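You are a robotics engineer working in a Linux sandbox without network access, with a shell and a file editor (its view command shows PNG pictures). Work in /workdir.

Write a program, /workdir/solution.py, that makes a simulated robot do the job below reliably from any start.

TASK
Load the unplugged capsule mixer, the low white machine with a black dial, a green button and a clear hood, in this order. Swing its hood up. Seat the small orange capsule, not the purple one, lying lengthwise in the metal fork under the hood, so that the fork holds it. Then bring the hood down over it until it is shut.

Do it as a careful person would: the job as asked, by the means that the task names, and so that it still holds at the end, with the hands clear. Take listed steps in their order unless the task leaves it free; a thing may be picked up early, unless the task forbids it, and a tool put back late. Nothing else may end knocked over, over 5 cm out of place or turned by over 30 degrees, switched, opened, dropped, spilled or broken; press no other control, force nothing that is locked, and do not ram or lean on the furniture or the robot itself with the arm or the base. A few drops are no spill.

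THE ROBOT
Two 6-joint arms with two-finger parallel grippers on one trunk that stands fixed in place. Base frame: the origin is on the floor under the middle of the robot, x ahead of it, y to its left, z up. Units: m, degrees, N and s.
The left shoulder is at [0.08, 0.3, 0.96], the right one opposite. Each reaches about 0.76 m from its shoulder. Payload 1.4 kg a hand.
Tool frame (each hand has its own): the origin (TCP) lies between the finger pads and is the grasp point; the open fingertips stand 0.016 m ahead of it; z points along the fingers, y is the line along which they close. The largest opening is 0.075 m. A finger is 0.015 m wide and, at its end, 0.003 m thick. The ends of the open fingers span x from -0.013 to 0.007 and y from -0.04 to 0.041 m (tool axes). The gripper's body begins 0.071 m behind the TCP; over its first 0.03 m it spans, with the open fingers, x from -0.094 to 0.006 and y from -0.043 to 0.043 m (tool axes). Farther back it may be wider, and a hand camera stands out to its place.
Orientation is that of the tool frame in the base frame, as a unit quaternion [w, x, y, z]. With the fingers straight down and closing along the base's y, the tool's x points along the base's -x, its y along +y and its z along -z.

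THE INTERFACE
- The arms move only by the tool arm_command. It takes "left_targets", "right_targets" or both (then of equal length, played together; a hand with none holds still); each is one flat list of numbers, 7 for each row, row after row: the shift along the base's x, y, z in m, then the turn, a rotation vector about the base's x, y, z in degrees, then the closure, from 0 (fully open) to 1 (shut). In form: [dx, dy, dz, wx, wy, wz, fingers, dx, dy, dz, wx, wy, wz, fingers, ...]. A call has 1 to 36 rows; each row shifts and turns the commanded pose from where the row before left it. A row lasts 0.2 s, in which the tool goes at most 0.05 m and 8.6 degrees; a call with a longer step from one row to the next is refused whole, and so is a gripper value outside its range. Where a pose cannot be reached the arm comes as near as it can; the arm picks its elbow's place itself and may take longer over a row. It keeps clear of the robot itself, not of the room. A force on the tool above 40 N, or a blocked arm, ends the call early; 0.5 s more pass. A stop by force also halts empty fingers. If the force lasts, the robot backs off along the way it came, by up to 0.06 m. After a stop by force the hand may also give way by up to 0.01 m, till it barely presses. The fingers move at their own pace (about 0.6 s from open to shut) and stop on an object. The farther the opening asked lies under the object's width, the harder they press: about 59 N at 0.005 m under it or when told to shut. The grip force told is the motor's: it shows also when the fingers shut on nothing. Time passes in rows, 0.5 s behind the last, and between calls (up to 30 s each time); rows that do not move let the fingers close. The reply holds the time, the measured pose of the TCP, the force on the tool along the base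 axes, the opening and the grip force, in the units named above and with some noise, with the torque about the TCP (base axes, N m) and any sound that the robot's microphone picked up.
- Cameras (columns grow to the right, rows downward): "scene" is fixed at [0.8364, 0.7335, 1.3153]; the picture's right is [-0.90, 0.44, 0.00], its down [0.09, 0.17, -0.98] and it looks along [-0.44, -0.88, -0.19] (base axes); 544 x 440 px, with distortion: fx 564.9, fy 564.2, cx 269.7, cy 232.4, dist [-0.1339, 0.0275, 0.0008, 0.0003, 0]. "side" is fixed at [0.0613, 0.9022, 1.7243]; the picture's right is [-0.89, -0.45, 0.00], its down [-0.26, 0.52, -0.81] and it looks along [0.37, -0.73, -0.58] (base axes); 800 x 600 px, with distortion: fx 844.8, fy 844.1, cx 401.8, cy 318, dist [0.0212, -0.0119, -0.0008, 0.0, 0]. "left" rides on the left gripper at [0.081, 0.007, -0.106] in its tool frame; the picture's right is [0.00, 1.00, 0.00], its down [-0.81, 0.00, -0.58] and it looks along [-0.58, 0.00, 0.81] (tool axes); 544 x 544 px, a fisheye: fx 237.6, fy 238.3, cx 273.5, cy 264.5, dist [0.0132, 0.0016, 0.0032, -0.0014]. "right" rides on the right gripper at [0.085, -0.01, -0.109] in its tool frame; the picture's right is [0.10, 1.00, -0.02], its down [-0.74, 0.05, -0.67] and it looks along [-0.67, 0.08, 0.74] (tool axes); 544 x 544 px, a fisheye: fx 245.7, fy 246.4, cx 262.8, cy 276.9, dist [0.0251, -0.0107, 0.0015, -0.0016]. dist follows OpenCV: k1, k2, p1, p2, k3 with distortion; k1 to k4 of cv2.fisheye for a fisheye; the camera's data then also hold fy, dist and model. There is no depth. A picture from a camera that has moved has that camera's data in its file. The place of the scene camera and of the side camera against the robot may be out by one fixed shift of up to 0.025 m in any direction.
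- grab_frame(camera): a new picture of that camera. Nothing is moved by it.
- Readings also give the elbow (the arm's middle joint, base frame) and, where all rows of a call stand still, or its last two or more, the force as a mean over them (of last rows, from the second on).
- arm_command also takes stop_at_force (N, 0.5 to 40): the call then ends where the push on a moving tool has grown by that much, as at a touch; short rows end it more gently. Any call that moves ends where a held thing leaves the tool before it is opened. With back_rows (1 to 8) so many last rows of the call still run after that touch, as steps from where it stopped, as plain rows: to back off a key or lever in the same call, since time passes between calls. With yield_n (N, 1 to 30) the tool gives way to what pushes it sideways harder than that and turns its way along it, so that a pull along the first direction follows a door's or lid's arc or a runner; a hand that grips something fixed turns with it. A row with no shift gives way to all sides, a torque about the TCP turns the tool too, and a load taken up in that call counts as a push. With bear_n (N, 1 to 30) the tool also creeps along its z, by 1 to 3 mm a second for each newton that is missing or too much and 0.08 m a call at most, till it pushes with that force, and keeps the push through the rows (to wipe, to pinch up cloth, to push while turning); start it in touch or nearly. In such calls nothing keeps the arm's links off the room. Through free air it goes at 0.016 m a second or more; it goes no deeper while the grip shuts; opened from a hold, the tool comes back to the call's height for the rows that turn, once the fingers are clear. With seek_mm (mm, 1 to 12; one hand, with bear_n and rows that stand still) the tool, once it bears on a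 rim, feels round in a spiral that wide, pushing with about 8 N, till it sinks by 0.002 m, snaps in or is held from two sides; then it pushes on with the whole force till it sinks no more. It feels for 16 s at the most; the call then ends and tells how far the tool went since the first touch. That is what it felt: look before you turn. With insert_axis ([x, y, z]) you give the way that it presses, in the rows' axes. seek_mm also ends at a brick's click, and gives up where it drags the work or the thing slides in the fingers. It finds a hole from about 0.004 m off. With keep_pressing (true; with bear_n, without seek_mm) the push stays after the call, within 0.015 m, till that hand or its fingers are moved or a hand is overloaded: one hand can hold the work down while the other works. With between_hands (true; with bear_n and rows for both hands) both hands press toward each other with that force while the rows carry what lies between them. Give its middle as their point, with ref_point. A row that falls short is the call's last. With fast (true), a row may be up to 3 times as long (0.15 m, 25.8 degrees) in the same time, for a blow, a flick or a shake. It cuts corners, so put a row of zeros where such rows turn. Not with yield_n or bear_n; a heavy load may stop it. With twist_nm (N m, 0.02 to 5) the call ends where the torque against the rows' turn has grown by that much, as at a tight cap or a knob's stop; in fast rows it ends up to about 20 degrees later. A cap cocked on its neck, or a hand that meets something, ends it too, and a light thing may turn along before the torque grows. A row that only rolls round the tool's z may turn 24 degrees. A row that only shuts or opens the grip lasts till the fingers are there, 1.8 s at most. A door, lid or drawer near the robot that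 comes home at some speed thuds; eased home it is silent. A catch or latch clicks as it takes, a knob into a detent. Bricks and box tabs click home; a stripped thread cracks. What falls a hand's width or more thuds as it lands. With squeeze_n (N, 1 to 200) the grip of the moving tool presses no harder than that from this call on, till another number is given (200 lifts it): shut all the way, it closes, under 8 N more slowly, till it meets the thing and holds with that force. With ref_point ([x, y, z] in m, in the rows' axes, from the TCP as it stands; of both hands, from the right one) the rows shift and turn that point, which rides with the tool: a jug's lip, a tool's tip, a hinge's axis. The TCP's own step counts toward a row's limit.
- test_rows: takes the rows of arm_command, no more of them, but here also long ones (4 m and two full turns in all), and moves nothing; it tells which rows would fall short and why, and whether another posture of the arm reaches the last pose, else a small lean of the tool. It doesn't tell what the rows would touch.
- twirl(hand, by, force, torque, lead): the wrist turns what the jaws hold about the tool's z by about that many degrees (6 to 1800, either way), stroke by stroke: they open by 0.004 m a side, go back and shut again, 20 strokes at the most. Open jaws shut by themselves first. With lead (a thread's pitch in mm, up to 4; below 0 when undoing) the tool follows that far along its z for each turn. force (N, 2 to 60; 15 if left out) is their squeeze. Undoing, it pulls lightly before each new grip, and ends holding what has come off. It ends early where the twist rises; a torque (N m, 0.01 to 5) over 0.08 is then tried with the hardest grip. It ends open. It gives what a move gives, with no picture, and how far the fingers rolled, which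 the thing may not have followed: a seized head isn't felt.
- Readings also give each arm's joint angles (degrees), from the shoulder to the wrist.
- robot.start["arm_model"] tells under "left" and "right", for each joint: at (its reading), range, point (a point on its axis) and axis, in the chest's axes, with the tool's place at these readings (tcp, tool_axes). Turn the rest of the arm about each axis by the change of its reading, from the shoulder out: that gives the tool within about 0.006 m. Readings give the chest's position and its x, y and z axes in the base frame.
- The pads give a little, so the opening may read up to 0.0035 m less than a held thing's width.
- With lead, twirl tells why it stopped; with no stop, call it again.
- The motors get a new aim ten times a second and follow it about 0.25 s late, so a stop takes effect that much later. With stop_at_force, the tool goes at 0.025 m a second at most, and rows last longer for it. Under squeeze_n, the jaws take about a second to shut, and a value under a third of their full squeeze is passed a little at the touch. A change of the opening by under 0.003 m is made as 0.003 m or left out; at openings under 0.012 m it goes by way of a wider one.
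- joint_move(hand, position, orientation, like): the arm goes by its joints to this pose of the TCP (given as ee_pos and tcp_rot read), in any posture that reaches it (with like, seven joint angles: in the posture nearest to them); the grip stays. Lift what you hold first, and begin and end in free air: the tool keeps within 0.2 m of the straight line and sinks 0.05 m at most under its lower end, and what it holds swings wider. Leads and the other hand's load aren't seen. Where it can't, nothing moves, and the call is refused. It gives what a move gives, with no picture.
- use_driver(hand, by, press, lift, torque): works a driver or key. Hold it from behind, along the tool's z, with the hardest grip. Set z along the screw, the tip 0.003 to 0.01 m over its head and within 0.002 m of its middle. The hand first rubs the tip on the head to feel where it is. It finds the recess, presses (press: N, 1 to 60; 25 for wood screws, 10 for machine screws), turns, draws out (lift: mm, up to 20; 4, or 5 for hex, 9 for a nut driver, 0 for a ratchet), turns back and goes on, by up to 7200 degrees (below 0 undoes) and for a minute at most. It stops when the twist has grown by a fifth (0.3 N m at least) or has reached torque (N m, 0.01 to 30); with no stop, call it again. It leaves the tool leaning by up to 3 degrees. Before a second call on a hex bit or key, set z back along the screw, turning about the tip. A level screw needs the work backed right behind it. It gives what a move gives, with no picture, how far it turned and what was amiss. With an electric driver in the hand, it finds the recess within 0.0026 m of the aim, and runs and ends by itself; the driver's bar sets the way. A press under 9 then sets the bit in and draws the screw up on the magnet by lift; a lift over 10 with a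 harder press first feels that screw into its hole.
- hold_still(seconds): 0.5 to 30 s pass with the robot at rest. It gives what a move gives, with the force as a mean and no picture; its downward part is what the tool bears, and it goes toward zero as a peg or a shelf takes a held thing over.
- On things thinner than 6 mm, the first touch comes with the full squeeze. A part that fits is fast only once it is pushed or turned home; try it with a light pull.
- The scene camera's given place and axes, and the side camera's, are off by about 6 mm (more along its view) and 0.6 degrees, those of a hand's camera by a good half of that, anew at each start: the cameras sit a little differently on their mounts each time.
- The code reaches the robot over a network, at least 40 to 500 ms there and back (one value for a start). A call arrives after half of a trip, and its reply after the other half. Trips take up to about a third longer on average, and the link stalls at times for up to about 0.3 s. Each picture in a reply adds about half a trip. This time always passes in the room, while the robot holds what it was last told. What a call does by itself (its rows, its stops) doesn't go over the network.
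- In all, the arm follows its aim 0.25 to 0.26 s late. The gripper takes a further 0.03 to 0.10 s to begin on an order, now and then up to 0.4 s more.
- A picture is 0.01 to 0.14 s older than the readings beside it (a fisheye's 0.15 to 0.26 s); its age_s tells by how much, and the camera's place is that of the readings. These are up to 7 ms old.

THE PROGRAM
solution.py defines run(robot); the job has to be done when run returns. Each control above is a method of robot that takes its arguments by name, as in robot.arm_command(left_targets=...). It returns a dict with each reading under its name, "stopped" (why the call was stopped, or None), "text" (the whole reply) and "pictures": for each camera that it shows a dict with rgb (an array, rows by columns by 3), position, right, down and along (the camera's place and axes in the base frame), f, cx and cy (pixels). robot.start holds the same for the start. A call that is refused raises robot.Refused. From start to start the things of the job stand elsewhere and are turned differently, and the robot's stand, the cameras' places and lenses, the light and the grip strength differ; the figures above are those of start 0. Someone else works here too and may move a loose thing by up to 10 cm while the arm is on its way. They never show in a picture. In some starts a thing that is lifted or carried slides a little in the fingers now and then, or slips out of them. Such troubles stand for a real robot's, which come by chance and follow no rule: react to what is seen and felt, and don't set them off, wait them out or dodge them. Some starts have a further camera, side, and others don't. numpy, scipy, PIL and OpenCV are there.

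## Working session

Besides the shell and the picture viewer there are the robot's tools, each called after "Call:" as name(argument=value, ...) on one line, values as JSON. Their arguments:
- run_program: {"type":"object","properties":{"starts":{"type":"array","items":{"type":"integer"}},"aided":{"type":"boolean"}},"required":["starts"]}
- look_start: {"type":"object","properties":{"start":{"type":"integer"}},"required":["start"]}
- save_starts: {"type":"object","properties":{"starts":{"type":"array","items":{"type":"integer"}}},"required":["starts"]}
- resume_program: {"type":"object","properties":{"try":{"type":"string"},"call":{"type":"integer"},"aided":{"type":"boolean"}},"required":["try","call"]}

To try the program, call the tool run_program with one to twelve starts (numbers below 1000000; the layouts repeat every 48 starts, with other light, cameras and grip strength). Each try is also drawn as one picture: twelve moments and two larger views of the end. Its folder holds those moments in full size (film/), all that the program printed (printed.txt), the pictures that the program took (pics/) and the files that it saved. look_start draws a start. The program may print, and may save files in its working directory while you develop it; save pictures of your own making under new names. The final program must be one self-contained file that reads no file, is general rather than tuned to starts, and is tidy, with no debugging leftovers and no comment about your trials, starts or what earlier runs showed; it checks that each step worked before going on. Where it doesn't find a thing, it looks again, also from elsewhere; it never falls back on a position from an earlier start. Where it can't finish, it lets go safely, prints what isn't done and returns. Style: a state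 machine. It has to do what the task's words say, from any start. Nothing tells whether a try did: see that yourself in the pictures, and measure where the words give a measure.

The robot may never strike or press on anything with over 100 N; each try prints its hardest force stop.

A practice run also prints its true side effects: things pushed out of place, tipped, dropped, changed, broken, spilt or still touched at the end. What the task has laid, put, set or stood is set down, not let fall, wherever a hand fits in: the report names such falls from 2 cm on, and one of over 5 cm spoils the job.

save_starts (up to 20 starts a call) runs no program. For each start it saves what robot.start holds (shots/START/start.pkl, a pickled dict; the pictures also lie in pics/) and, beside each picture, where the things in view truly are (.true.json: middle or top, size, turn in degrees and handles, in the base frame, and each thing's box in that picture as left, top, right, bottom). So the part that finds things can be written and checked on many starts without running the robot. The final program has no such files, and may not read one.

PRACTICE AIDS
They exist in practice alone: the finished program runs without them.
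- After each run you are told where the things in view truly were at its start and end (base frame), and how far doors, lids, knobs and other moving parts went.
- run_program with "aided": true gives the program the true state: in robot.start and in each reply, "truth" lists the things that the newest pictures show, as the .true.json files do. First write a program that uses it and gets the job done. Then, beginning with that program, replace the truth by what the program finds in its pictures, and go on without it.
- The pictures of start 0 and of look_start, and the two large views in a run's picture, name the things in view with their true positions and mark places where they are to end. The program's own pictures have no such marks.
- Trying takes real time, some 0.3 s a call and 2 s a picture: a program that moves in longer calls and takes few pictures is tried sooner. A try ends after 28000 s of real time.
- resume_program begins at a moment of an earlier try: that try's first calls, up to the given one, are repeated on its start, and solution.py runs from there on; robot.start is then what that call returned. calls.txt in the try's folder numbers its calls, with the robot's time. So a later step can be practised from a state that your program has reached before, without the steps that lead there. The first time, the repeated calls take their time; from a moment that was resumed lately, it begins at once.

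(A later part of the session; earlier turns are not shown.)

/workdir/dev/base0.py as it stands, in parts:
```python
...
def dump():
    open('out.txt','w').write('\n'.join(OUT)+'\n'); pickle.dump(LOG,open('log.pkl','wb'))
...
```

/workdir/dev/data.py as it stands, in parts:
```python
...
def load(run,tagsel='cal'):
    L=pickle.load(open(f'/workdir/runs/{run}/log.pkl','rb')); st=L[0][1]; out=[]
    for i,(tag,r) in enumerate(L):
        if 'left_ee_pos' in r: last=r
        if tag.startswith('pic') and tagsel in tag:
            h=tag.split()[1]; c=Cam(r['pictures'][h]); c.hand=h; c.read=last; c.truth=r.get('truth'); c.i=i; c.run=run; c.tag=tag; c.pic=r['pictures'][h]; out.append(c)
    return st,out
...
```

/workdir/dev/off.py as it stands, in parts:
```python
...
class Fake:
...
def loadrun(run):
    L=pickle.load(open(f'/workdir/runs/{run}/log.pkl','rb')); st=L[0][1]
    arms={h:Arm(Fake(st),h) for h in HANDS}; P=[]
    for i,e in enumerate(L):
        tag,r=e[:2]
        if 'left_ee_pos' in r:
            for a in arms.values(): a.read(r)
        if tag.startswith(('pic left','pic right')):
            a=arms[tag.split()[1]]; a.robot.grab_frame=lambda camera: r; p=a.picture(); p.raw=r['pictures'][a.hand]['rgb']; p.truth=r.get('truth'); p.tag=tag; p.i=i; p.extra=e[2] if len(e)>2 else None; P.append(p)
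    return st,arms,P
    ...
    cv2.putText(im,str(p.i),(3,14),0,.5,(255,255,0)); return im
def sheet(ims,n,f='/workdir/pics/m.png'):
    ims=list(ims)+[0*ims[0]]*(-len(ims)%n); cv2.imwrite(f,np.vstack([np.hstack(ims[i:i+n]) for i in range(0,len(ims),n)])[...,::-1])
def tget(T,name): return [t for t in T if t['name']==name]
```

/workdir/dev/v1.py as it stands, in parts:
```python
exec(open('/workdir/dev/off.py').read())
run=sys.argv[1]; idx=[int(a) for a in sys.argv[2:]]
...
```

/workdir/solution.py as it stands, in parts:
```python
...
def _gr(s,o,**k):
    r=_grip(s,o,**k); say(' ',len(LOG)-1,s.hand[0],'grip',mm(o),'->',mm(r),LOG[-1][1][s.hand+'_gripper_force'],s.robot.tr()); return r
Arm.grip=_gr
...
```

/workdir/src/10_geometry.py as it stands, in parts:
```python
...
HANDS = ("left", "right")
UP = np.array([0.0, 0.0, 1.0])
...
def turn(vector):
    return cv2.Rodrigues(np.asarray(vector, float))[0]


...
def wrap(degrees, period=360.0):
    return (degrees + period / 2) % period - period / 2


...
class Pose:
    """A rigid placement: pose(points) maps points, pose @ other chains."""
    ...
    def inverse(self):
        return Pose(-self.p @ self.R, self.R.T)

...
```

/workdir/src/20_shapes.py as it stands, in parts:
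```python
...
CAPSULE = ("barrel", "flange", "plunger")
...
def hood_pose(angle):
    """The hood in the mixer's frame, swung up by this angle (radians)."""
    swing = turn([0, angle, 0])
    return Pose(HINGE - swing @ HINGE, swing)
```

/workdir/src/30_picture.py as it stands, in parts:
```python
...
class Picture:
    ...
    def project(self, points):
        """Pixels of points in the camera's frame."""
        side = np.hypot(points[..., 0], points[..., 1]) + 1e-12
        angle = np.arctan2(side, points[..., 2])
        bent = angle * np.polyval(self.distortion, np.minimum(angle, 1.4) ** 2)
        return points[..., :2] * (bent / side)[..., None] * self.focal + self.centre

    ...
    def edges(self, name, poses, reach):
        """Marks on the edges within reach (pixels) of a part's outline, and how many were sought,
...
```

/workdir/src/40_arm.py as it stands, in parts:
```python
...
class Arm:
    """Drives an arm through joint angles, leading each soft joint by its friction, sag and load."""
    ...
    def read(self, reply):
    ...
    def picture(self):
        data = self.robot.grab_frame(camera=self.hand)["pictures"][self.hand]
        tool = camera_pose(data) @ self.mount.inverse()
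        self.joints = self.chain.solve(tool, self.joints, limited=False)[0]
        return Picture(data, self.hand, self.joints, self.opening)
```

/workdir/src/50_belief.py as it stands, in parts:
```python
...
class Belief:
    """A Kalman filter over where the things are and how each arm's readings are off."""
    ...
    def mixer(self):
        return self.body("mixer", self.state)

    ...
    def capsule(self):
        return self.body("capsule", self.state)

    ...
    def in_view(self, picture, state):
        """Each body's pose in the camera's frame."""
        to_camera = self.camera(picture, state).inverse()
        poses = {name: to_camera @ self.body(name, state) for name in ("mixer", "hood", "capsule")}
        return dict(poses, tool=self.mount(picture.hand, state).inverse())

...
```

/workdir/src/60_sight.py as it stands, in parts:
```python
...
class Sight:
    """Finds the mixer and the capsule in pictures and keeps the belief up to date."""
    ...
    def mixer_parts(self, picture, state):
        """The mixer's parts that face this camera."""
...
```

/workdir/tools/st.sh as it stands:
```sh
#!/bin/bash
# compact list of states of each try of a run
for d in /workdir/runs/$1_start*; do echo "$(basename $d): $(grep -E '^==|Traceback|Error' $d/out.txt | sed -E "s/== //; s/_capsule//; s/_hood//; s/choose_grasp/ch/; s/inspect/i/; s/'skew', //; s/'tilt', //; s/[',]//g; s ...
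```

```bash
cd /workdir && tools/st.sh 012
```

```text
012_start0: survey|i|unlatch|i|raise|i|locate|ch|pick (right -90 40 az -4)|relay|ch|pick (left -90 40 az -2)|seat|check_seat|ch|pick (left -90 44 az -0)|ch|pick (left 90 50 az 7)|TROUBLE Trouble(the fingers missed the capsule)|recover|i|locate|ch|pick (left -90 44 az -15)|TROUBLE Trouble(the fingers missed the capsule)|recover|i|locate|ch|pick (left -90 44 az -9)|relay|ch|pick (left -90 44 az -33)|TROUBLE KeyError(left_gripper_force)|Traceback (most recent call last):|KeyError: left_gripper_force|
012_start13: survey|i|unlatch|i|raise|i|locate|ch|pick (right 180 40 az -20)|relay|ch|pick (right -90 40 az 34)|seat|TROUBLE Trouble(the capsule does not enter the fork)|recover|i|locate|ch|pick (right -90 40 az -43)|seat|TROUBLE Trouble(the capsule does not enter the fork)|recover|i|locate|ch|pick (right -90 40 az -42)|seat|TROUBLE Trouble(the capsule does not enter the fork)|recover|i|locate|ch|pick (right -90 40 az -44)|seat|TROUBLE Trouble(the capsule does not enter the fork)|recover|i|locate|ch|pick (right -90 40 az -43)|seat|TROUBLE Trouble(the capsule does not enter the fork)|recover|i|locate|ch|pick (right -90 40 az -43)|seat|TROUBLE Trouble(the capsule does not enter the fork)|recover|i|locate|ch|pick (right -90 40 az -44)|seat|TROUBLE Trouble(the capsule does not enter the fork)|recover|i|locate|ch|pick (right -90 40 az -43)|seat|TROUBLE Trouble(the capsule does not enter the fork)|recover|
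012_start41: survey|i|unlatch|i|raise|i|locate|ch|pick (right 0 40 az 28)|relay|ch|pick (left -90 47 az -60)|seat|check_seat|ch|TROUBLE Trouble(no hand gets at the capsule)|recover|i|locate|ch|TROUBLE Trouble(no hand gets at the capsule)|recover|i|locate|ch|TROUBLE Trouble(no hand gets at the capsule)|recover|i|locate|ch|TROUBLE Trouble(no hand gets at the capsule)|recover|i|locate|ch|TROUBLE Trouble(no hand gets at the capsule)|recover|i|locate|ch|TROUBLE Trouble(no hand gets at the capsule)|recover|i|locate|ch|TROUBLE Trouble(no hand gets at the capsule)|recover|i|locate|ch|TROUBLE Trouble(no hand gets at the capsule)|recover|i|locate|ch|TROUBLE Trouble(no hand gets at the capsule)|recover|i|locate|ch|TROUBLE Trouble(no hand gets at the capsule)|recover|i|locate|ch|TROUBLE Trouble(no hand gets at the capsule)|recover|i|locate|ch|TROUBLE Trouble(no hand gets at the capsule)|recover|i|locate|ch|TROUB
012_start5: survey|i|unlatch|i|raise|i|locate|ch|pick (left 0 47 az -28)|relay|ch|pick (left -90 40 az 25)|seat|TROUBLE Trouble(the capsule does not enter the fork)|recover|i|locate|ch|pick (left -90 40 az -9)|TROUBLE Trouble(the fingers missed the capsule)|recover|i|locate|ch|pick (left -90 40 az -7)|seat|TROUBLE Trouble(the capsule does not enter the fork)|recover|i|locate|ch|pick (left -90 40 az -11)|seat|TROUBLE Trouble(the capsule does not enter the fork)|recover|i|locate|ch|pick (left -90 40 az -11)|seat|TROUBLE Trouble(the capsule does not enter the fork)|recover|i|locate|ch|pick (left -90 40 az -11)|locate|ch|pick (left -90 40 az -14)|locate|ch|pick (left -90 40 az -12)|locate|ch|pick (left -90 40 az -8)|TROUBLE Trouble(the fingers missed the capsule)|recover|i|locate|ch|pick (left -160 40 az -60)|relay|ch|pick (left -90 40 az 26)|seat|TROUBLE Trouble(the capsule does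 not enter the fork)|rec
```

```bash
cd /workdir && sed -i "s/LOG\[-1\]\[1\]\[s.hand+'_gripper_force'\]/LOG[-1][1].get(s.hand+'_gripper_force')/" dev/wrap.py && cat > tools/seat.sh <<'E'
#!/bin/bash
# seat.sh RUN_startN [lines] [state]
awk "/== ${3:-seat_capsule}/{f=1} f" /workdir/runs/$1/out.txt | sed -E 's/ hood [-0-9.]+ cap/ T/; s/(track_capsule|find_capsule) (True|False) \[[^]]*\]/\1 \2/; s/\. / /g; s/ +/ /g; s/\[ /[/g; s/track_/t_/; s/ [0-9]+s / /' | grep -v 't_mixer True' | head -${2:-30}
E
chmod +x tools/seat.sh; tools/seat.sh 012_start0 26; tools/seat.sh 012_start41 26; tools/seat.sh 012_start13 24;  tools/seat.sh 012_start5 20
```

```text
== seat_capsule 
 79 l 15 tip [-52.7 1.7 150 ] err [1.6 1.9 1.2] F [8 -2.9 3.2] T [-55 -2 157.] 91.0 6
 80 t_capsule True 91 held [3.8 0.2 9.7] [92 -1 -138.] rel [-58.7 1.1 155.8] T [-55 -2 157.] 91.0 6
 81 l 6 tip [-15 0 133.3] err [-1.6 0.1 -0.5] F [-6.9 3.2 -4 ] T [-21 1 138.] 91.0 5
 82 t_capsule True 91 held [4.3 0.2 8.9] [92 -2 -138.] rel [-22.5 1.1 138 ] T [-21 1 138.] 91.0 5
 83 l 5 tip [6.8 0.6 123.3] err [-0.7 0.7 -0.3] F [-6.9 2.9 -2.7] T [-1 3 126.] 91.0 5
 84 t_capsule True 90 held [4.1 0.2 9 ] [92 -3 -138.] rel [-0 1.1 128 ] T [-1 3 126.] 91.0 5
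 85 l 1 tip [7.1 -1.5 126.7] err [-0.1 -1.3 3.1] F [-3.1 1.2 -2.6] T [0 2 130.] 91.0 6
 86 l 1 tip [8.8 -0.3 125.6] err [1.5 -0 2.1] F [-0.9 1.1 0.6] T [1 2 130.] 91.0 6
 87 l 1 tip [6.8 -1.1 124.7] err [-0.4 -0.9 1.1] F [4.7 -1.8 1.6] T [0 2 128.] 91.0 6
 88 t_capsule True 90 held [4.2 0.2 9 ] [92 -3 -137.] rel [-0 -0.5 130.3] T [0 2 128.] 91.0 6
 89 l 3 tip [8.7 -2.1 116.6] err [1.5 -1.9 2.1] F [7.6 -2.1 2.7] push [0 0 0.] T [3 -1 122.] 90.0 6
 90 t_capsule True 90 held [4.2 0.2 8.9] [92 -3 -137.] rel [1.8 -2.1 122 ] T [3 -1 122.] 90.0 6
 91 l grip 40.0 -> 39.5 0.0 T [1 -1 118.] 90.0 32
== check_seat 
 92 l 5 tip [-8.5 0.1 143.4] err [1.5 0.2 -1.6] F [6.4 -1 3.5] T [1 -1 118.] 90.0 32
 93 l grip 75.0 -> 74.5 0.1 T [1 -1 118.] 90.0 32
 94 l 1 tip [-9.9 0.5 144.9] err [0.1 0.5 -0.1] F [-1.6 0.2 -1.9] T [1 -1 118.] 90.0 32
 95 t_mixer False [645.9 139.1 863.7] 3.4 hood 86.3
 95 t_capsule True 89 rel [0.2 1.1 118.1] T [1 -1 118.] 90.0 32
 96 l 6 tip [-34.3 -0.2 178.8] err [0.8 -0.2 -6.2] F [2.1 0.4 -1.6] T [1 -1 118.] 90.0 32
 97 t_capsule True 90 rel [0.9 -1.1 118.8] T [1 -1 118.] 90.0 32
 98 l 4 tip [-59.9 -0.5 170.6] err [0.1 -0.5 0.6] F [10.6 -3.9 4.7] T [1 -1 118.] 90.0 32
 99 t_capsule True 90 rel [0.7 -1.1 118.8] T [1 -1 118.] 90.0 32
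== choose_grasp 
== pick_capsule ('left', 'skew', -90, 'tilt', 44, 'az -0')
== seat_capsule 
 81 l 18 tip [-53.2 0.3 151.5] err [-1 0.9 -1.8] F [-5.6 3.2 -2.3] T [-57 -4 154.] 89.0 15
 82 t_capsule True 84 held [6.8 0.6 10.1] [92 -1 -131.] rel [-62.6 -0 152.6] T [-57 -4 154.] 89.0 15
 83 l 6 tip [-11.8 -0.1 138.3] err [-0.6 0.6 -0.3] F [-7.1 2.7 -2.8] T [-14 0 139.] 90.0 15
 84 t_capsule True 84 held [7.1 0.7 9.4] [92 -2 -130.] rel [-21.4 1.7 138.3] T [-14 0 139.] 90.0 15
 85 l 5 tip [9.4 -1.1 129.5] err [-0.1 -0.4 0.9] F [-8.4 3.8 -3 ] T [9 -2 130.] 90.0 15
 86 t_capsule True 84 held [7.3 0.7 9.2] [92 -2 -129.] rel [0.1 0.3 129.6] T [9 -2 130.] 90.0 15
 87 l 5 tip [11.3 -1.5 122.7] err [1.4 -0.8 7.1] F [6 -4.1 2.4] push [0 0 0.] T [10 -2 123.] 89.0 15
 88 t_capsule True 84 held [6.5 0.7 9.9] [92 -2 -129.] rel [2.4 -0.1 123.2] T [10 -2 123.] 89.0 15
 89 l 1 tip [11.1 -1.4 125.1] err [-0.4 0.3 -4.4] F [-6.6 2.4 -1.1] push [0 0 0.] T [10 -2 126.] 89.0 15
 90 l 1 tip [8.2 -3.1 128.2] err [-0.7 -2.3 -0.1] F [-7.2 4.5 -2.6] T [8 -1 129.] 90.0 14
 91 l 1 tip [9.8 -0 127.3] err [1 0.6 -1 ] F [7.7 -4.6 1.7] T [8 -1 127.] 90.0 14
 92 t_capsule True 84 held [6.8 0.7 9.8] [92 -2 -126.] rel [0.4 0.8 127.2] T [8 -1 127.] 90.0 14
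 93 l 4 tip [10.2 -0.5 122 ] err [1.2 0.2 6.4] F [7.4 -5.1 2.4] push [0 0 0.] T [9 -2 122.] 90.0 15
 94 t_capsule True 83 held [6.4 0.7 10.2] [92 -2 -126.] rel [1.7 0.7 122.4] T [9 -0 122.] 90.0 15
 95 l 1 tip [8.6 0.2 124.9] err [-1.6 1.1 -4.2] F [-3.6 1.9 -1 ] push [0 0 0.] T [7 0 125.] 90.0 15
 96 l 1 tip [6.9 -1.4 127.2] err [-1.7 -0.6 -1.1] F [1.7 -1 2.5] T [6 1 128.] 90.0 14
 97 l 1 tip [7.5 0.9 127.2] err [-0.9 1.7 -1.1] F [-4.3 1.7 -0.7] T [6 1 128.] 90.0 14
 98 l 1 tip [7.7 -1.8 129.5] err [-0.9 -1 1.2] F [-7.3 3.9 -2.6] T [7 1 130.] 90.0 14
 99 l 1 tip [9.3 0.2 128.3] err [0.8 0.9 -0 ] F [5 -2.8 1.9] T [8 0 129.] 90.0 14
 100 t_capsule True 84 held [6.7 0.7 9.9] [91 -2 -125.] rel [0.4 1.5 128.3] T [8 0 129.] 90.0 14
 101 l 5 tip [11.6 -0.7 122.7] err [2.8 -0.1 7.1] F [7.5 -4.3 4 ] push [0 0 0.] T [10 -0 123.] 90.0 15
 102 t_capsule True 84 held [6.6 0.8 10 ] [92 -2 -125.] rel [2.8 0.5 122.8] T [10 -0 123.] 90.0 15
 103 l 1 tip [11.6 0.8 127.9] err [-0.1 1.1 -1.6] F [-5.5 2.9 -1.2] push [0 0 0.] T [10 -0 128.] 90.0 15
 104 l 1 tip [9.1 -1.5 128.4] err [0.3 -0.8 -0 ] F [-4.2 3 -1 ] T [9 0 128.] 90.0 14
 105 t_capsule True 84 held [6.7 0.8 9.9] [92 -2 -126.] rel [0.2 -0.4 128.5] T [9 0 128.] 90.0 14
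== seat_capsule 
 80 r 21 tip [-55.8 -0.2 147.4] err [-2.3 1.7 -2.7] F [-6.2 -2.3 -3.7] T [-60 1 150.] 91.0 3
 81 t_capsule True 51 held [6.6 -0.1 10.4] [90 -0 -136.] rel [-64 -0.1 150.8] T [-60 1 150.] 91.0 3
 82 r 6 tip [-10.2 0.4 136.3] err [1.7 -0.9 0.3] F [-7.5 -1.8 -2.4] T [-15 3 138.] 90.0 5
 83 t_capsule True 50 held [6.7 -0.1 10.1] [90 -1 -136.] rel [-18 0.2 139.3] T [-15 3 138.] 90.0 5
 84 r 4 tip [8.7 -0.2 126.2] err [0.2 -0.6 0.3] F [-6 -1 -1.2] T [6 1 127.] 90.0 5
 85 t_capsule True 50 held [6.6 -0.1 10.1] [90 -1 -135.] rel [1.1 -0.6 129.4] T [6 1 127.] 90.0 5
 86 r 4 tip [9.7 1.9 120.7] err [2.4 0.3 6.4] F [6.4 1.4 4.5] push [0 0 0.] T [7 1 122.] 90.0 5
 87 t_capsule True 51 held [6.4 -0.1 10.4] [90 -0 -135.] rel [2.5 1.2 123.7] T [7 1 122.] 90.0 5
 88 r 1 tip [9.5 1.5 129.3] err [-0.1 -0.1 0.7] F [-6.8 -1.3 -2 ] push [0 0 0.] T [7 1 130.] 90.0 5
 89 r 1 tip [8.6 1 126.7] err [1.2 0.2 0.8] F [-4.9 -0.7 -1.3] T [6 1 127.] 90.0 4
 90 t_capsule True 50 held [6.4 -0.2 10.4] [90 -1 -135.] rel [1.1 0.3 129.5] T [6 1 127.] 90.0 4
 91 r 4 tip [10.3 2.2 121.1] err [3.3 -0 6.8] F [7.8 2.9 3.8] push [0 0 0.] T [7 1 122.] 90.0 5
 92 t_capsule True 50 held [6.4 -0.2 10.5] [90 -1 -135.] rel [3.3 1.3 123.7] T [7 1 122.] 90.0 5
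 93 r 1 tip [10.1 1.5 127.8] err [-0.3 -0.5 -0.5] F [-7.9 -1.5 -2.9] push [0 0 0.] T [8 1 128.] 90.0 5
 94 r 1 tip [6.6 1.5 125.9] err [0.1 1.7 -0.1] F [-6.5 -1.6 -3 ] T [6 -1 127.] 90.0 4
 95 r 1 tip [9 0.5 125.4] err [1.3 -0.6 -0.6] F [4.4 1.4 0.3] T [6 0 125.] 90.0 4
 96 r 1 tip [6.5 0.4 126 ] err [-0.8 0.9 0.1] F [-1.7 0.1 0.1] T [5 -1 127.] 89.0 4
 97 t_capsule True 50 held [6.4 -0.2 10.4] [90 -1 -135.] rel [-0.8 -0.2 128.7] T [5 -1 127.] 89.0 4
 98 r 1 tip [7.7 0.4 127.6] err [0.1 0.2 1.7] F [2 1.3 0.4] T [6 0 127.] 90.0 4
 99 t_capsule True 50 held [6.4 -0.2 10.4] [90 -1 -135.] rel [0.6 0 130.7] T [6 0 127.] 90.0 4
 100 r 5 tip [9.3 0.1 121.2] err [1.2 -1 6.8] F [6.9 1 4.9] push [0 0 0.] T [8 -1 122.] 90.0 5
 101 t_capsule True 50 held [6.4 -0.2 10.5] [90 -1 -135.] rel [2.7 -0.4 124 ] T [8 -1 122.] 90.0 5
 102 r 1 tip [8.7 -1.2 127.2] err [-1.4 -0.3 -1.9] F [-6.2 -0.8 -2.5] push [0 0 0.] T [8 -2 127.] 90.0 5
== seat_capsule 
 78 l 13 tip [-59 0.4 149.9] err [-3.5 0.2 -2.4] F [-5.6 3.4 -3.6] T [-59 4 151.] 90.0 6
 79 t_capsule True 93 held [5.1 0.1 13.5] [91 -2 -137.] rel [-63.5 1.7 150.8] T [-59 4 151.] 90.0 6
 80 l 6 tip [-15.9 0.2 137.5] err [-0.6 0.2 0.2] F [6.1 -2.9 4.1] T [-17 -2 138.] 90.0 7
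 81 t_capsule True 93 held [5 0 13.5] [91 -2 -136.] rel [-20.4 -0.1 138.5] T [-17 -2 138.] 90.0 7
 82 l 4 tip [3.7 0.9 126 ] err [-1.1 0.8 -1.4] F [-10.4 2.8 -3.4] T [3 2 126.] 90.0 7
 83 l 1 tip [3.3 -1.2 126.1] err [-1.2 -1.2 -1.3] F [-4 0.7 -2 ] T [3 2 126.] 90.0 6
 84 l 1 tip [4.5 1.2 125 ] err [-0.2 1.3 -2.3] F [2.2 -1.9 1.9] T [3 2 125.] 90.0 6
 85 t_capsule True 93 held [4.7 0 13.7] [91 -3 -137.] rel [0.4 1.6 126.3] T [3 2 125.] 90.0 6
 86 l 4 tip [6.5 -1.2 122.9] err [2.4 -1 8.4] F [6 -2.5 4 ] push [0 0 0.] T [7 1 122.] 91.0 8
 87 t_capsule True 92 held [4.6 0 14 ] [92 -3 -137.] rel [2.8 -1.4 124.1] T [7 1 122.] 91.0 8
 88 l 1 tip [3.7 -0.2 128.7] err [-1.5 0.3 -0.8] F [1.4 1.1 1.3] push [0 0 0.] T [6 2 128.] 91.0 8
 89 l 1 tip [2.4 1.5 127.5] err [-1.8 1.3 0.2] F [-7.8 2.1 -3 ] T [4 1 128.] 90.0 7
 90 l 1 tip [4.9 -2.5 127.8] err [1.1 -2.4 0.4] F [2 1 1.2] T [7 -1 128.] 90.0 7
 91 l 1 tip [4.1 1.1 128 ] err [-0.1 1.1 0.6] F [7.5 -2.5 1.7] T [6 0 127.] 90.0 7
 92 t_capsule True 92 held [4.3 0 14.3] [92 -3 -136.] rel [1.1 0.7 129.3] T [6 0 127.] 90.0 7
 93 l 5 tip [6.2 0.2 122.1] err [2.6 0.4 7.6] F [6.8 -3.8 3.3] push [0 0 0.] T [8 -1 122.] 90.0 8
 94 t_capsule True 92 held [4.3 0 14.4] [92 -3 -137.] rel [3.1 0 123.2] T [8 -1 122.] 90.0 8
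 95 l 1 tip [6 1.2 131.9] err [-0.1 1.1 2.6] F [-7.1 2.7 -1.7] push [0 0 0.] T [8 0 132.] 90.0 8
 96 l 1 tip [2.8 -1.5 128.2] err [-0.6 -1.5 0.8] F [-6.5 2.7 -3.1] T [6 -0 129.] 90.0 7
```

```bash
cd /workdir && cat > dev/v6.py <<'E'
exec(open('/workdir/dev/off.py').read())
ims=[];full=[]
for run,i in (('012_start0',88),('012_start41',86),('012_start13',85),('012_start5',85)):
    L=pickle.load(open(f'runs/{run}/log.pkl','rb')); pickle.dump(L[:200],open(f'runs/{run}/log.pkl','wb')) if len(L)>200 and False else None
    st=L[0][1]; arms={h:Arm(Fake(st),h) for h in HANDS}; B=Belief(arms); S=Sight(B); e=L[i]; a=arms[e[0].split()[1]]; a.read(L[i-1][1]); a.robot.grab_frame=lambda camera:e[1]; p=a.picture(); raw=e[1]['pictures'][a.hand]['rgb']
    B.state,B.covariance,B.holder=e[2]; poses=B.in_view(p,B.state)
    c=p.project(poses['mixer']([0,0,.117]))
    for out,s,cc,size in ((ims,4.2,c,(450,330)),(full,0.83,np.array([272,272]),(450,450))):
        M=np.array([[-s,0,size[0]/2+s*cc[0]],[0,-s,size[1]/2+s*cc[1]]]); im=cv2.warpAffine(raw,M,size,flags=cv2.INTER_CUBIC)
        for n in S.mixer_parts(p,B.state)+CAPSULE:
            m,_=p.edges(n,poses,2.5)
            if len(m.points)==0: continue
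            for col,U in (((0,255,255),p.project(poses[m.body](m.points))),((255,0,0),m.pixels)):
                for u in U@M[:,:2].T+M[:,2]: cv2.circle(im,tuple(np.clip(u*16,-1e5,1e5).astype(int)),14,col,-1,cv2.LINE_AA,4)
        out.append(im)
cv2.imwrite('pics/m.png',np.vstack([np.hstack(ims),np.hstack(full)])[...,::-1])
E
python3 dev/v6.py
```

```text
(no output)
```

View /workdir/pics/m.png

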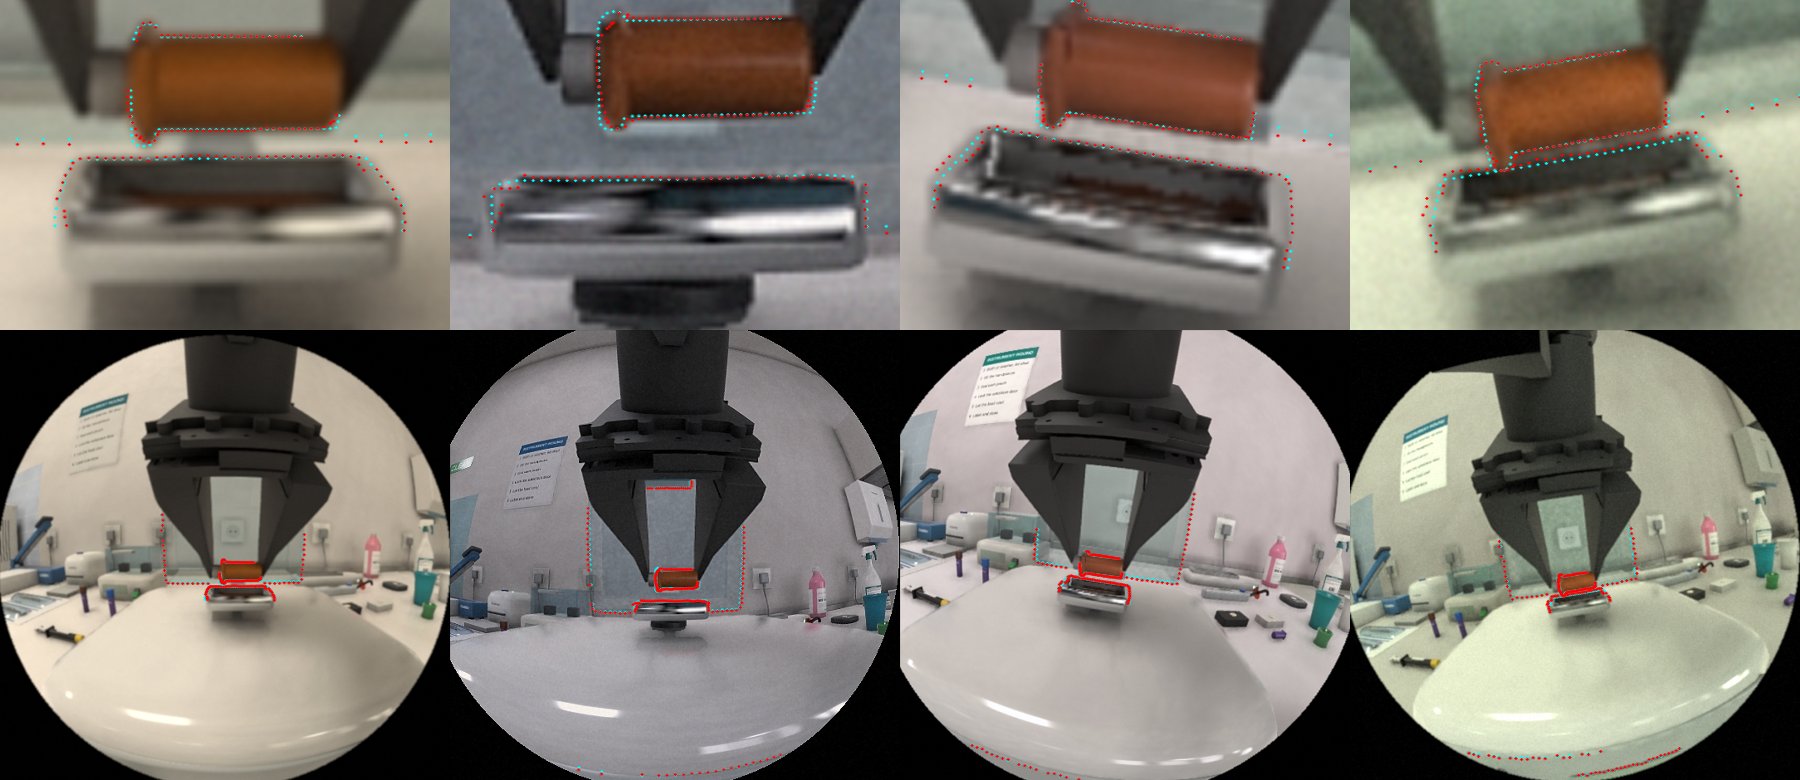

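```bash
cd /workdir && df -h . | tail -1 && free -g | head -2 && cat >> dev/off.py <<'E'
def truth_of(p,purple_far=True):
    """(mixer pose, capsule place in mixer frame, tilt) from a picture's truth"""
    f=tget(p.truth or [],'mixer fork inside')
    if not f: return None
    M=Pose(np.array(f[0]['top'])-[0,0,.107],turn(UP*np.radians(f[0]['yaw']+90)))
    C=[(M.inverse()(t['centre']),t['tilt'],wrap(t['yaw']-f[0]['yaw']-90)) for t in tget(p.truth,'cement capsule')]
    return M,C
def pnp(p,poses,names,bodies,reaches=(4,2.5,2.5,2.5)):
    """free 6-dof fit of the given bodies together"""
    from scipy.optimize import least_squares
    poses=dict(poses)
    for reach in reaches:
        ms=[p.edges(n,poses,reach)[0] for n in names]; c=poses[bodies[0]].p
        def mv(x):
            D=Pose(c+x[:3],turn(x[3:6]))@Pose(-c); o={b:D@poses[b] for b in bodies}
            if 'hood' in o: o['hood']=o['hood']@hood_pose(x[6])
            return o
        def res(x):
            o=mv(x); return np.r_[np.concatenate([((p.project(o[m.body](m.points))-m.pixels)*m.normals).sum(1) for m in ms]),x[:3]/.03,x[3:]/.1]
        r=least_squares(res,np.zeros(7),loss='cauchy',f_scale=.7,x_scale=[.001]*3+[.01]*4); poses.update(mv(r.x))
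    return poses
E
cat > dev/c1.py <<'E'
exec(open('/workdir/dev/off.py').read())
np.set_printoptions(formatter={'float':lambda v:'%6.1f'%v})
for run in ('012_start0','012_start41','012_start13','012_start5'):
    L=pickle.load(open(f'runs/{run}/log.pkl','rb'))
    if len(L)>330: pickle.dump(L[:330],open(f'runs/{run}/log.pkl','wb'))
    del L
    st,arms,P=loadrun(run); B=Belief(arms); S=Sight(B); k=0; print(run)
    for p in P:
        if not p.extra or not p.extra[2]: continue
        B.state,B.covariance,B.holder=p.extra; T=truth_of(p); rel=B.mixer.inverse()(B.capsule.p)
        if not T or abs(rel[1])>.05 or k>=6: continue
        c=min((c[0] for c in T[1]),key=lambda c:np.linalg.norm(c-rel)); poses=B.in_view(p,B.state); k+=1
        names=S.mixer_parts(p,B.state)
        a=pnp(p,poses,[n for n in names if n not in('fork',)],['mixer','hood']); cc=pnp(p,poses,CAPSULE,['capsule'])['capsule'].p
        Mt=arms[p.hand].mount
        print(p.i,'T',c*1e3,'in tool: truth via belief',Mt(poses['mixer'](c))*1e3,'via pnp',Mt(a['mixer'](c))*1e3,'belief',Mt(poses['capsule'].p)*1e3,'own fit',Mt(cc)*1e3)
E
python3 dev/c1.py
```

```text
/dev/vda        252G  3.2G   79G   4% /
               total        used        free      shared  buff/cache   available
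Mem:               3           0           2           0           0           3
012_start0
012_start41
012_start13
57 T [  68.5 -234.0    7.0] in tool: truth via belief [   8.3    0.6   12.6] via pnp [   9.3    1.2   13.6] belief [ -56.4  251.2 -128.2] own fit [ -56.4  251.2 -128.2]
60 T [  64.3 -233.6   32.0] in tool: truth via belief [   8.6    1.1   12.2] via pnp [   6.6    1.7   12.8] belief [ -43.5  250.1 -106.2] own fit [ -43.5  250.1 -106.2]
76 T [ -88.4 -178.4    7.0] in tool: truth via belief [   8.5   -0.0   12.4] via pnp [   6.6    1.4   14.5] belief [-219.8   11.7   10.2] own fit [-219.8   11.7   10.2]
79 T [ -91.4 -179.5   37.0] in tool: truth via belief [   7.8    0.2   11.2] via pnp [   5.9    3.3   14.4] belief [-201.8   12.3   32.1] own fit [-201.8   12.3   32.1]
81 T [ -59.7    0.6  150.0] in tool: truth via belief [   8.6    1.5   14.5] via pnp [   9.1    1.7   13.1] belief [   1.3   -8.7   12.7] own fit [   1.3   -8.7   12.7]
83 T [ -15.3    3.0  138.0] in tool: truth via belief [   8.3    1.1   13.8] via pnp [   8.8    0.6   15.2] belief [  25.7   -9.0  -28.7] own fit [  25.7   -9.0  -28.7]
012_start5
55 T [ -79.7 -246.0    7.0] in tool: truth via belief [  -1.3   -0.0   21.3] via pnp [   1.8    3.7   19.4] belief [ -18.9  241.2 -130.2] own fit [ -18.9  241.2 -130.2]
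58 T [ -91.9 -235.9   34.0] in tool: truth via belief [   2.7   -1.0   18.2] via pnp [   9.9   -4.6    3.6] belief [  -6.6  239.0 -104.0] own fit [  -6.6  239.0 -104.0]
74 T [ -81.4  182.8    7.0] in tool: truth via belief [  -1.2    1.9   24.6] via pnp [  -0.1    4.6   23.9] belief [ -89.8 -196.9  -57.5] own fit [ -89.8 -196.9  -57.5]
77 T [ -83.5  182.0   34.0] in tool: truth via belief [  -2.8    0.2   23.7] via pnp [  -3.3    2.5   22.2] belief [ -75.8 -199.7  -37.2] own fit [ -75.8 -199.7  -37.2]
79 T [ -58.9    4.1  151.0] in tool: truth via belief [  -2.6   -0.7   26.1] via pnp [  -2.4   -0.9   25.9] belief [ -25.5   -3.8   85.6] own fit [ -25.5   -3.8   85.6]
81 T [ -17.2   -1.5  138.0] in tool: truth via belief [  -1.9   -0.7   25.6] via pnp [  -1.4   -1.4   26.4] belief [  -5.0    0.0   45.3] own fit [ -26.7    1.2   73.7]
```

```bash
cd /workdir && sed -i 's/B.state,B.covariance,B.holder=p.extra; T=/arms[p.hand].joints=p.joints; B.state,B.covariance,B.holder=p.extra; T=/; s/Mt=arms\[p.hand\].mount/Mt=B.mount(p.hand)/' dev/c1.py && echo "    print('   mount err',np.degrees(B.state[B.ARM[p.hand]][18:21]),B.state[B.ARM[p.hand]][21:24]*1e3)" >> dev/c1.py && python3 dev/c1.py
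```

```text
012_start0
80 T [ -55.2   -2.1  157.0] in tool: truth via belief [   2.4   -0.1   12.4] via pnp [   2.7    1.1   13.0] belief [   3.8    0.2    9.6] own fit [   5.3    0.1    7.5]
82 T [ -21.0    1.1  138.0] in tool: truth via belief [   2.9    0.1   12.3] via pnp [   3.4    0.5   13.4] belief [   4.3    0.2    8.9] own fit [   5.0    0.1    7.8]
84 T [  -0.8    3.0  126.0] in tool: truth via belief [   4.9    0.4    9.3] via pnp [   2.2    1.5    9.1] belief [   4.1    0.2    9.0] own fit [   3.9    0.1    9.4]
88 T [   0.1    2.0  128.0] in tool: truth via belief [   4.3    0.3    9.5] via pnp [   2.2   -0.7    9.4] belief [   4.2    0.2    9.0] own fit [   4.4    0.2    8.7]
165 T [   0.9   -1.1  118.0] in tool: truth via belief [  11.4    0.9   11.5] via pnp [  11.3    2.0   13.0] belief [   9.6   -0.0   15.3] own fit [   8.6    1.2   13.8]
168 T [ -11.9    2.6  140.0] in tool: truth via belief [   9.5    0.2   13.7] via pnp [   9.3   -1.3   15.1] belief [   9.4   -0.1   13.4] own fit [  10.5   -0.1   11.7]
   mount err [  -1.0   -0.1    0.2] [   0.9   -0.8    4.5]
012_start41
82 T [ -56.9   -4.0  154.0] in tool: truth via belief [   3.4    0.2   16.1] via pnp [   3.3    0.1   16.5] belief [   6.8    0.6   10.0] own fit [  10.3    0.3    4.7]
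84 T [ -14.0    0.3  139.0] in tool: truth via belief [   2.4   -0.5   17.3] via pnp [   2.5   -1.4   13.6] belief [   7.1    0.7    9.4] own fit [   9.9    0.4    5.3]
86 T [   9.1   -2.5  130.0] in tool: truth via belief [   2.4   -0.7   17.4] via pnp [   2.6   -0.0   13.3] belief [   7.3    0.7    9.2] own fit [   8.4    0.5    7.5]
88 T [  10.1   -2.5  123.0] in tool: truth via belief [   3.2   -0.8   16.5] via pnp [   3.8   -1.8   12.6] belief [   6.5    0.7    9.9] own fit [   5.7    0.5   11.2]
92 T [   8.0   -0.6  127.0] in tool: truth via belief [   3.1    0.2   16.6] via pnp [   3.3   -1.1   12.4] belief [   6.8    0.7    9.8] own fit [   9.2    2.1    6.2]
94 T [   9.0   -0.5  122.0] in tool: truth via belief [   3.6    0.3   16.9] via pnp [   4.2   -1.0   12.7] belief [   6.4    0.7   10.2] own fit [   5.3    0.3   11.9]
   mount err [  -0.2    0.0    0.2] [  -0.8    5.2   -1.0]
012_start13
81 T [ -59.7    0.6  150.0] in tool: truth via belief [   4.8    0.8   15.0] via pnp [   5.3    0.9   14.0] belief [   6.6   -0.1   10.3] own fit [   8.7   -1.0    6.7]
83 T [ -15.3    3.0  138.0] in tool: truth via belief [   4.6    0.5   14.3] via pnp [   5.1   -0.1   15.8] belief [   6.7   -0.1   10.0] own fit [   7.8   -0.6    8.1]
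85 T [   5.8    0.8  127.0] in tool: truth via belief [   4.5   -0.2   15.4] via pnp [   2.4    0.0   12.2] belief [   6.6   -0.1   10.1] own fit [   6.8   -0.3    9.7]
87 T [   6.6    1.4  122.0] in tool: truth via belief [   4.8   -0.2   15.6] via pnp [   2.6   -0.3   11.2] belief [   6.4   -0.1   10.4] own fit [   6.4   -0.4   10.5]
90 T [   5.8    0.8  127.0] in tool: truth via belief [   4.9   -0.3   15.0] via pnp [   2.8   -0.4   11.9] belief [   6.4   -0.2   10.4] own fit [   6.6   -0.3   10.1]
92 T [   6.6    1.4  122.0] in tool: truth via belief [   5.0   -0.6   15.1] via pnp [   2.9   -0.9   11.2] belief [   6.4   -0.2   10.5] own fit [   6.5   -0.5   10.3]
   mount err [  -0.3    0.2   -0.5] [  -1.4    2.0    2.5]
012_start5
79 T [ -58.9    4.1  151.0] in tool: truth via belief [   2.4    0.7   17.9] via pnp [   2.4    0.6   17.9] belief [   5.1    0.1   13.5] own fit [   5.3   -0.4   13.2]
81 T [ -17.2   -1.5  138.0] in tool: truth via belief [   3.0    0.7   17.4] via pnp [   3.6    0.3   18.4] belief [   5.0    0.0   13.5] own fit [   4.9   -0.2   13.8]
85 T [   3.2    1.7  125.0] in tool: truth via belief [   3.7   -0.1   17.8] via pnp [   2.8   -3.1   16.5] belief [   4.7    0.0   13.7] own fit [   4.1   -0.1   14.7]
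87 T [   7.1    1.4  122.0] in tool: truth via belief [   1.9    2.0   19.8] via pnp [   1.8    0.1   16.1] belief [   4.6    0.0   14.0] own fit [   4.4   -0.0   14.3]
92 T [   6.1    0.5  127.0] in tool: truth via belief [   1.4   -0.2   19.7] via pnp [   1.1   -0.0   16.1] belief [   4.3    0.0   14.3] own fit [   3.7    0.1   15.3]
94 T [   8.0   -0.7  122.0] in tool: truth via belief [   1.8   -0.8   19.7] via pnp [   1.7   -0.3   15.4] belief [   4.3    0.0   14.4] own fit [   4.2    0.1   14.6]
   mount err [  -0.2    0.3    0.2] [   0.4    0.9   -9.8]
```

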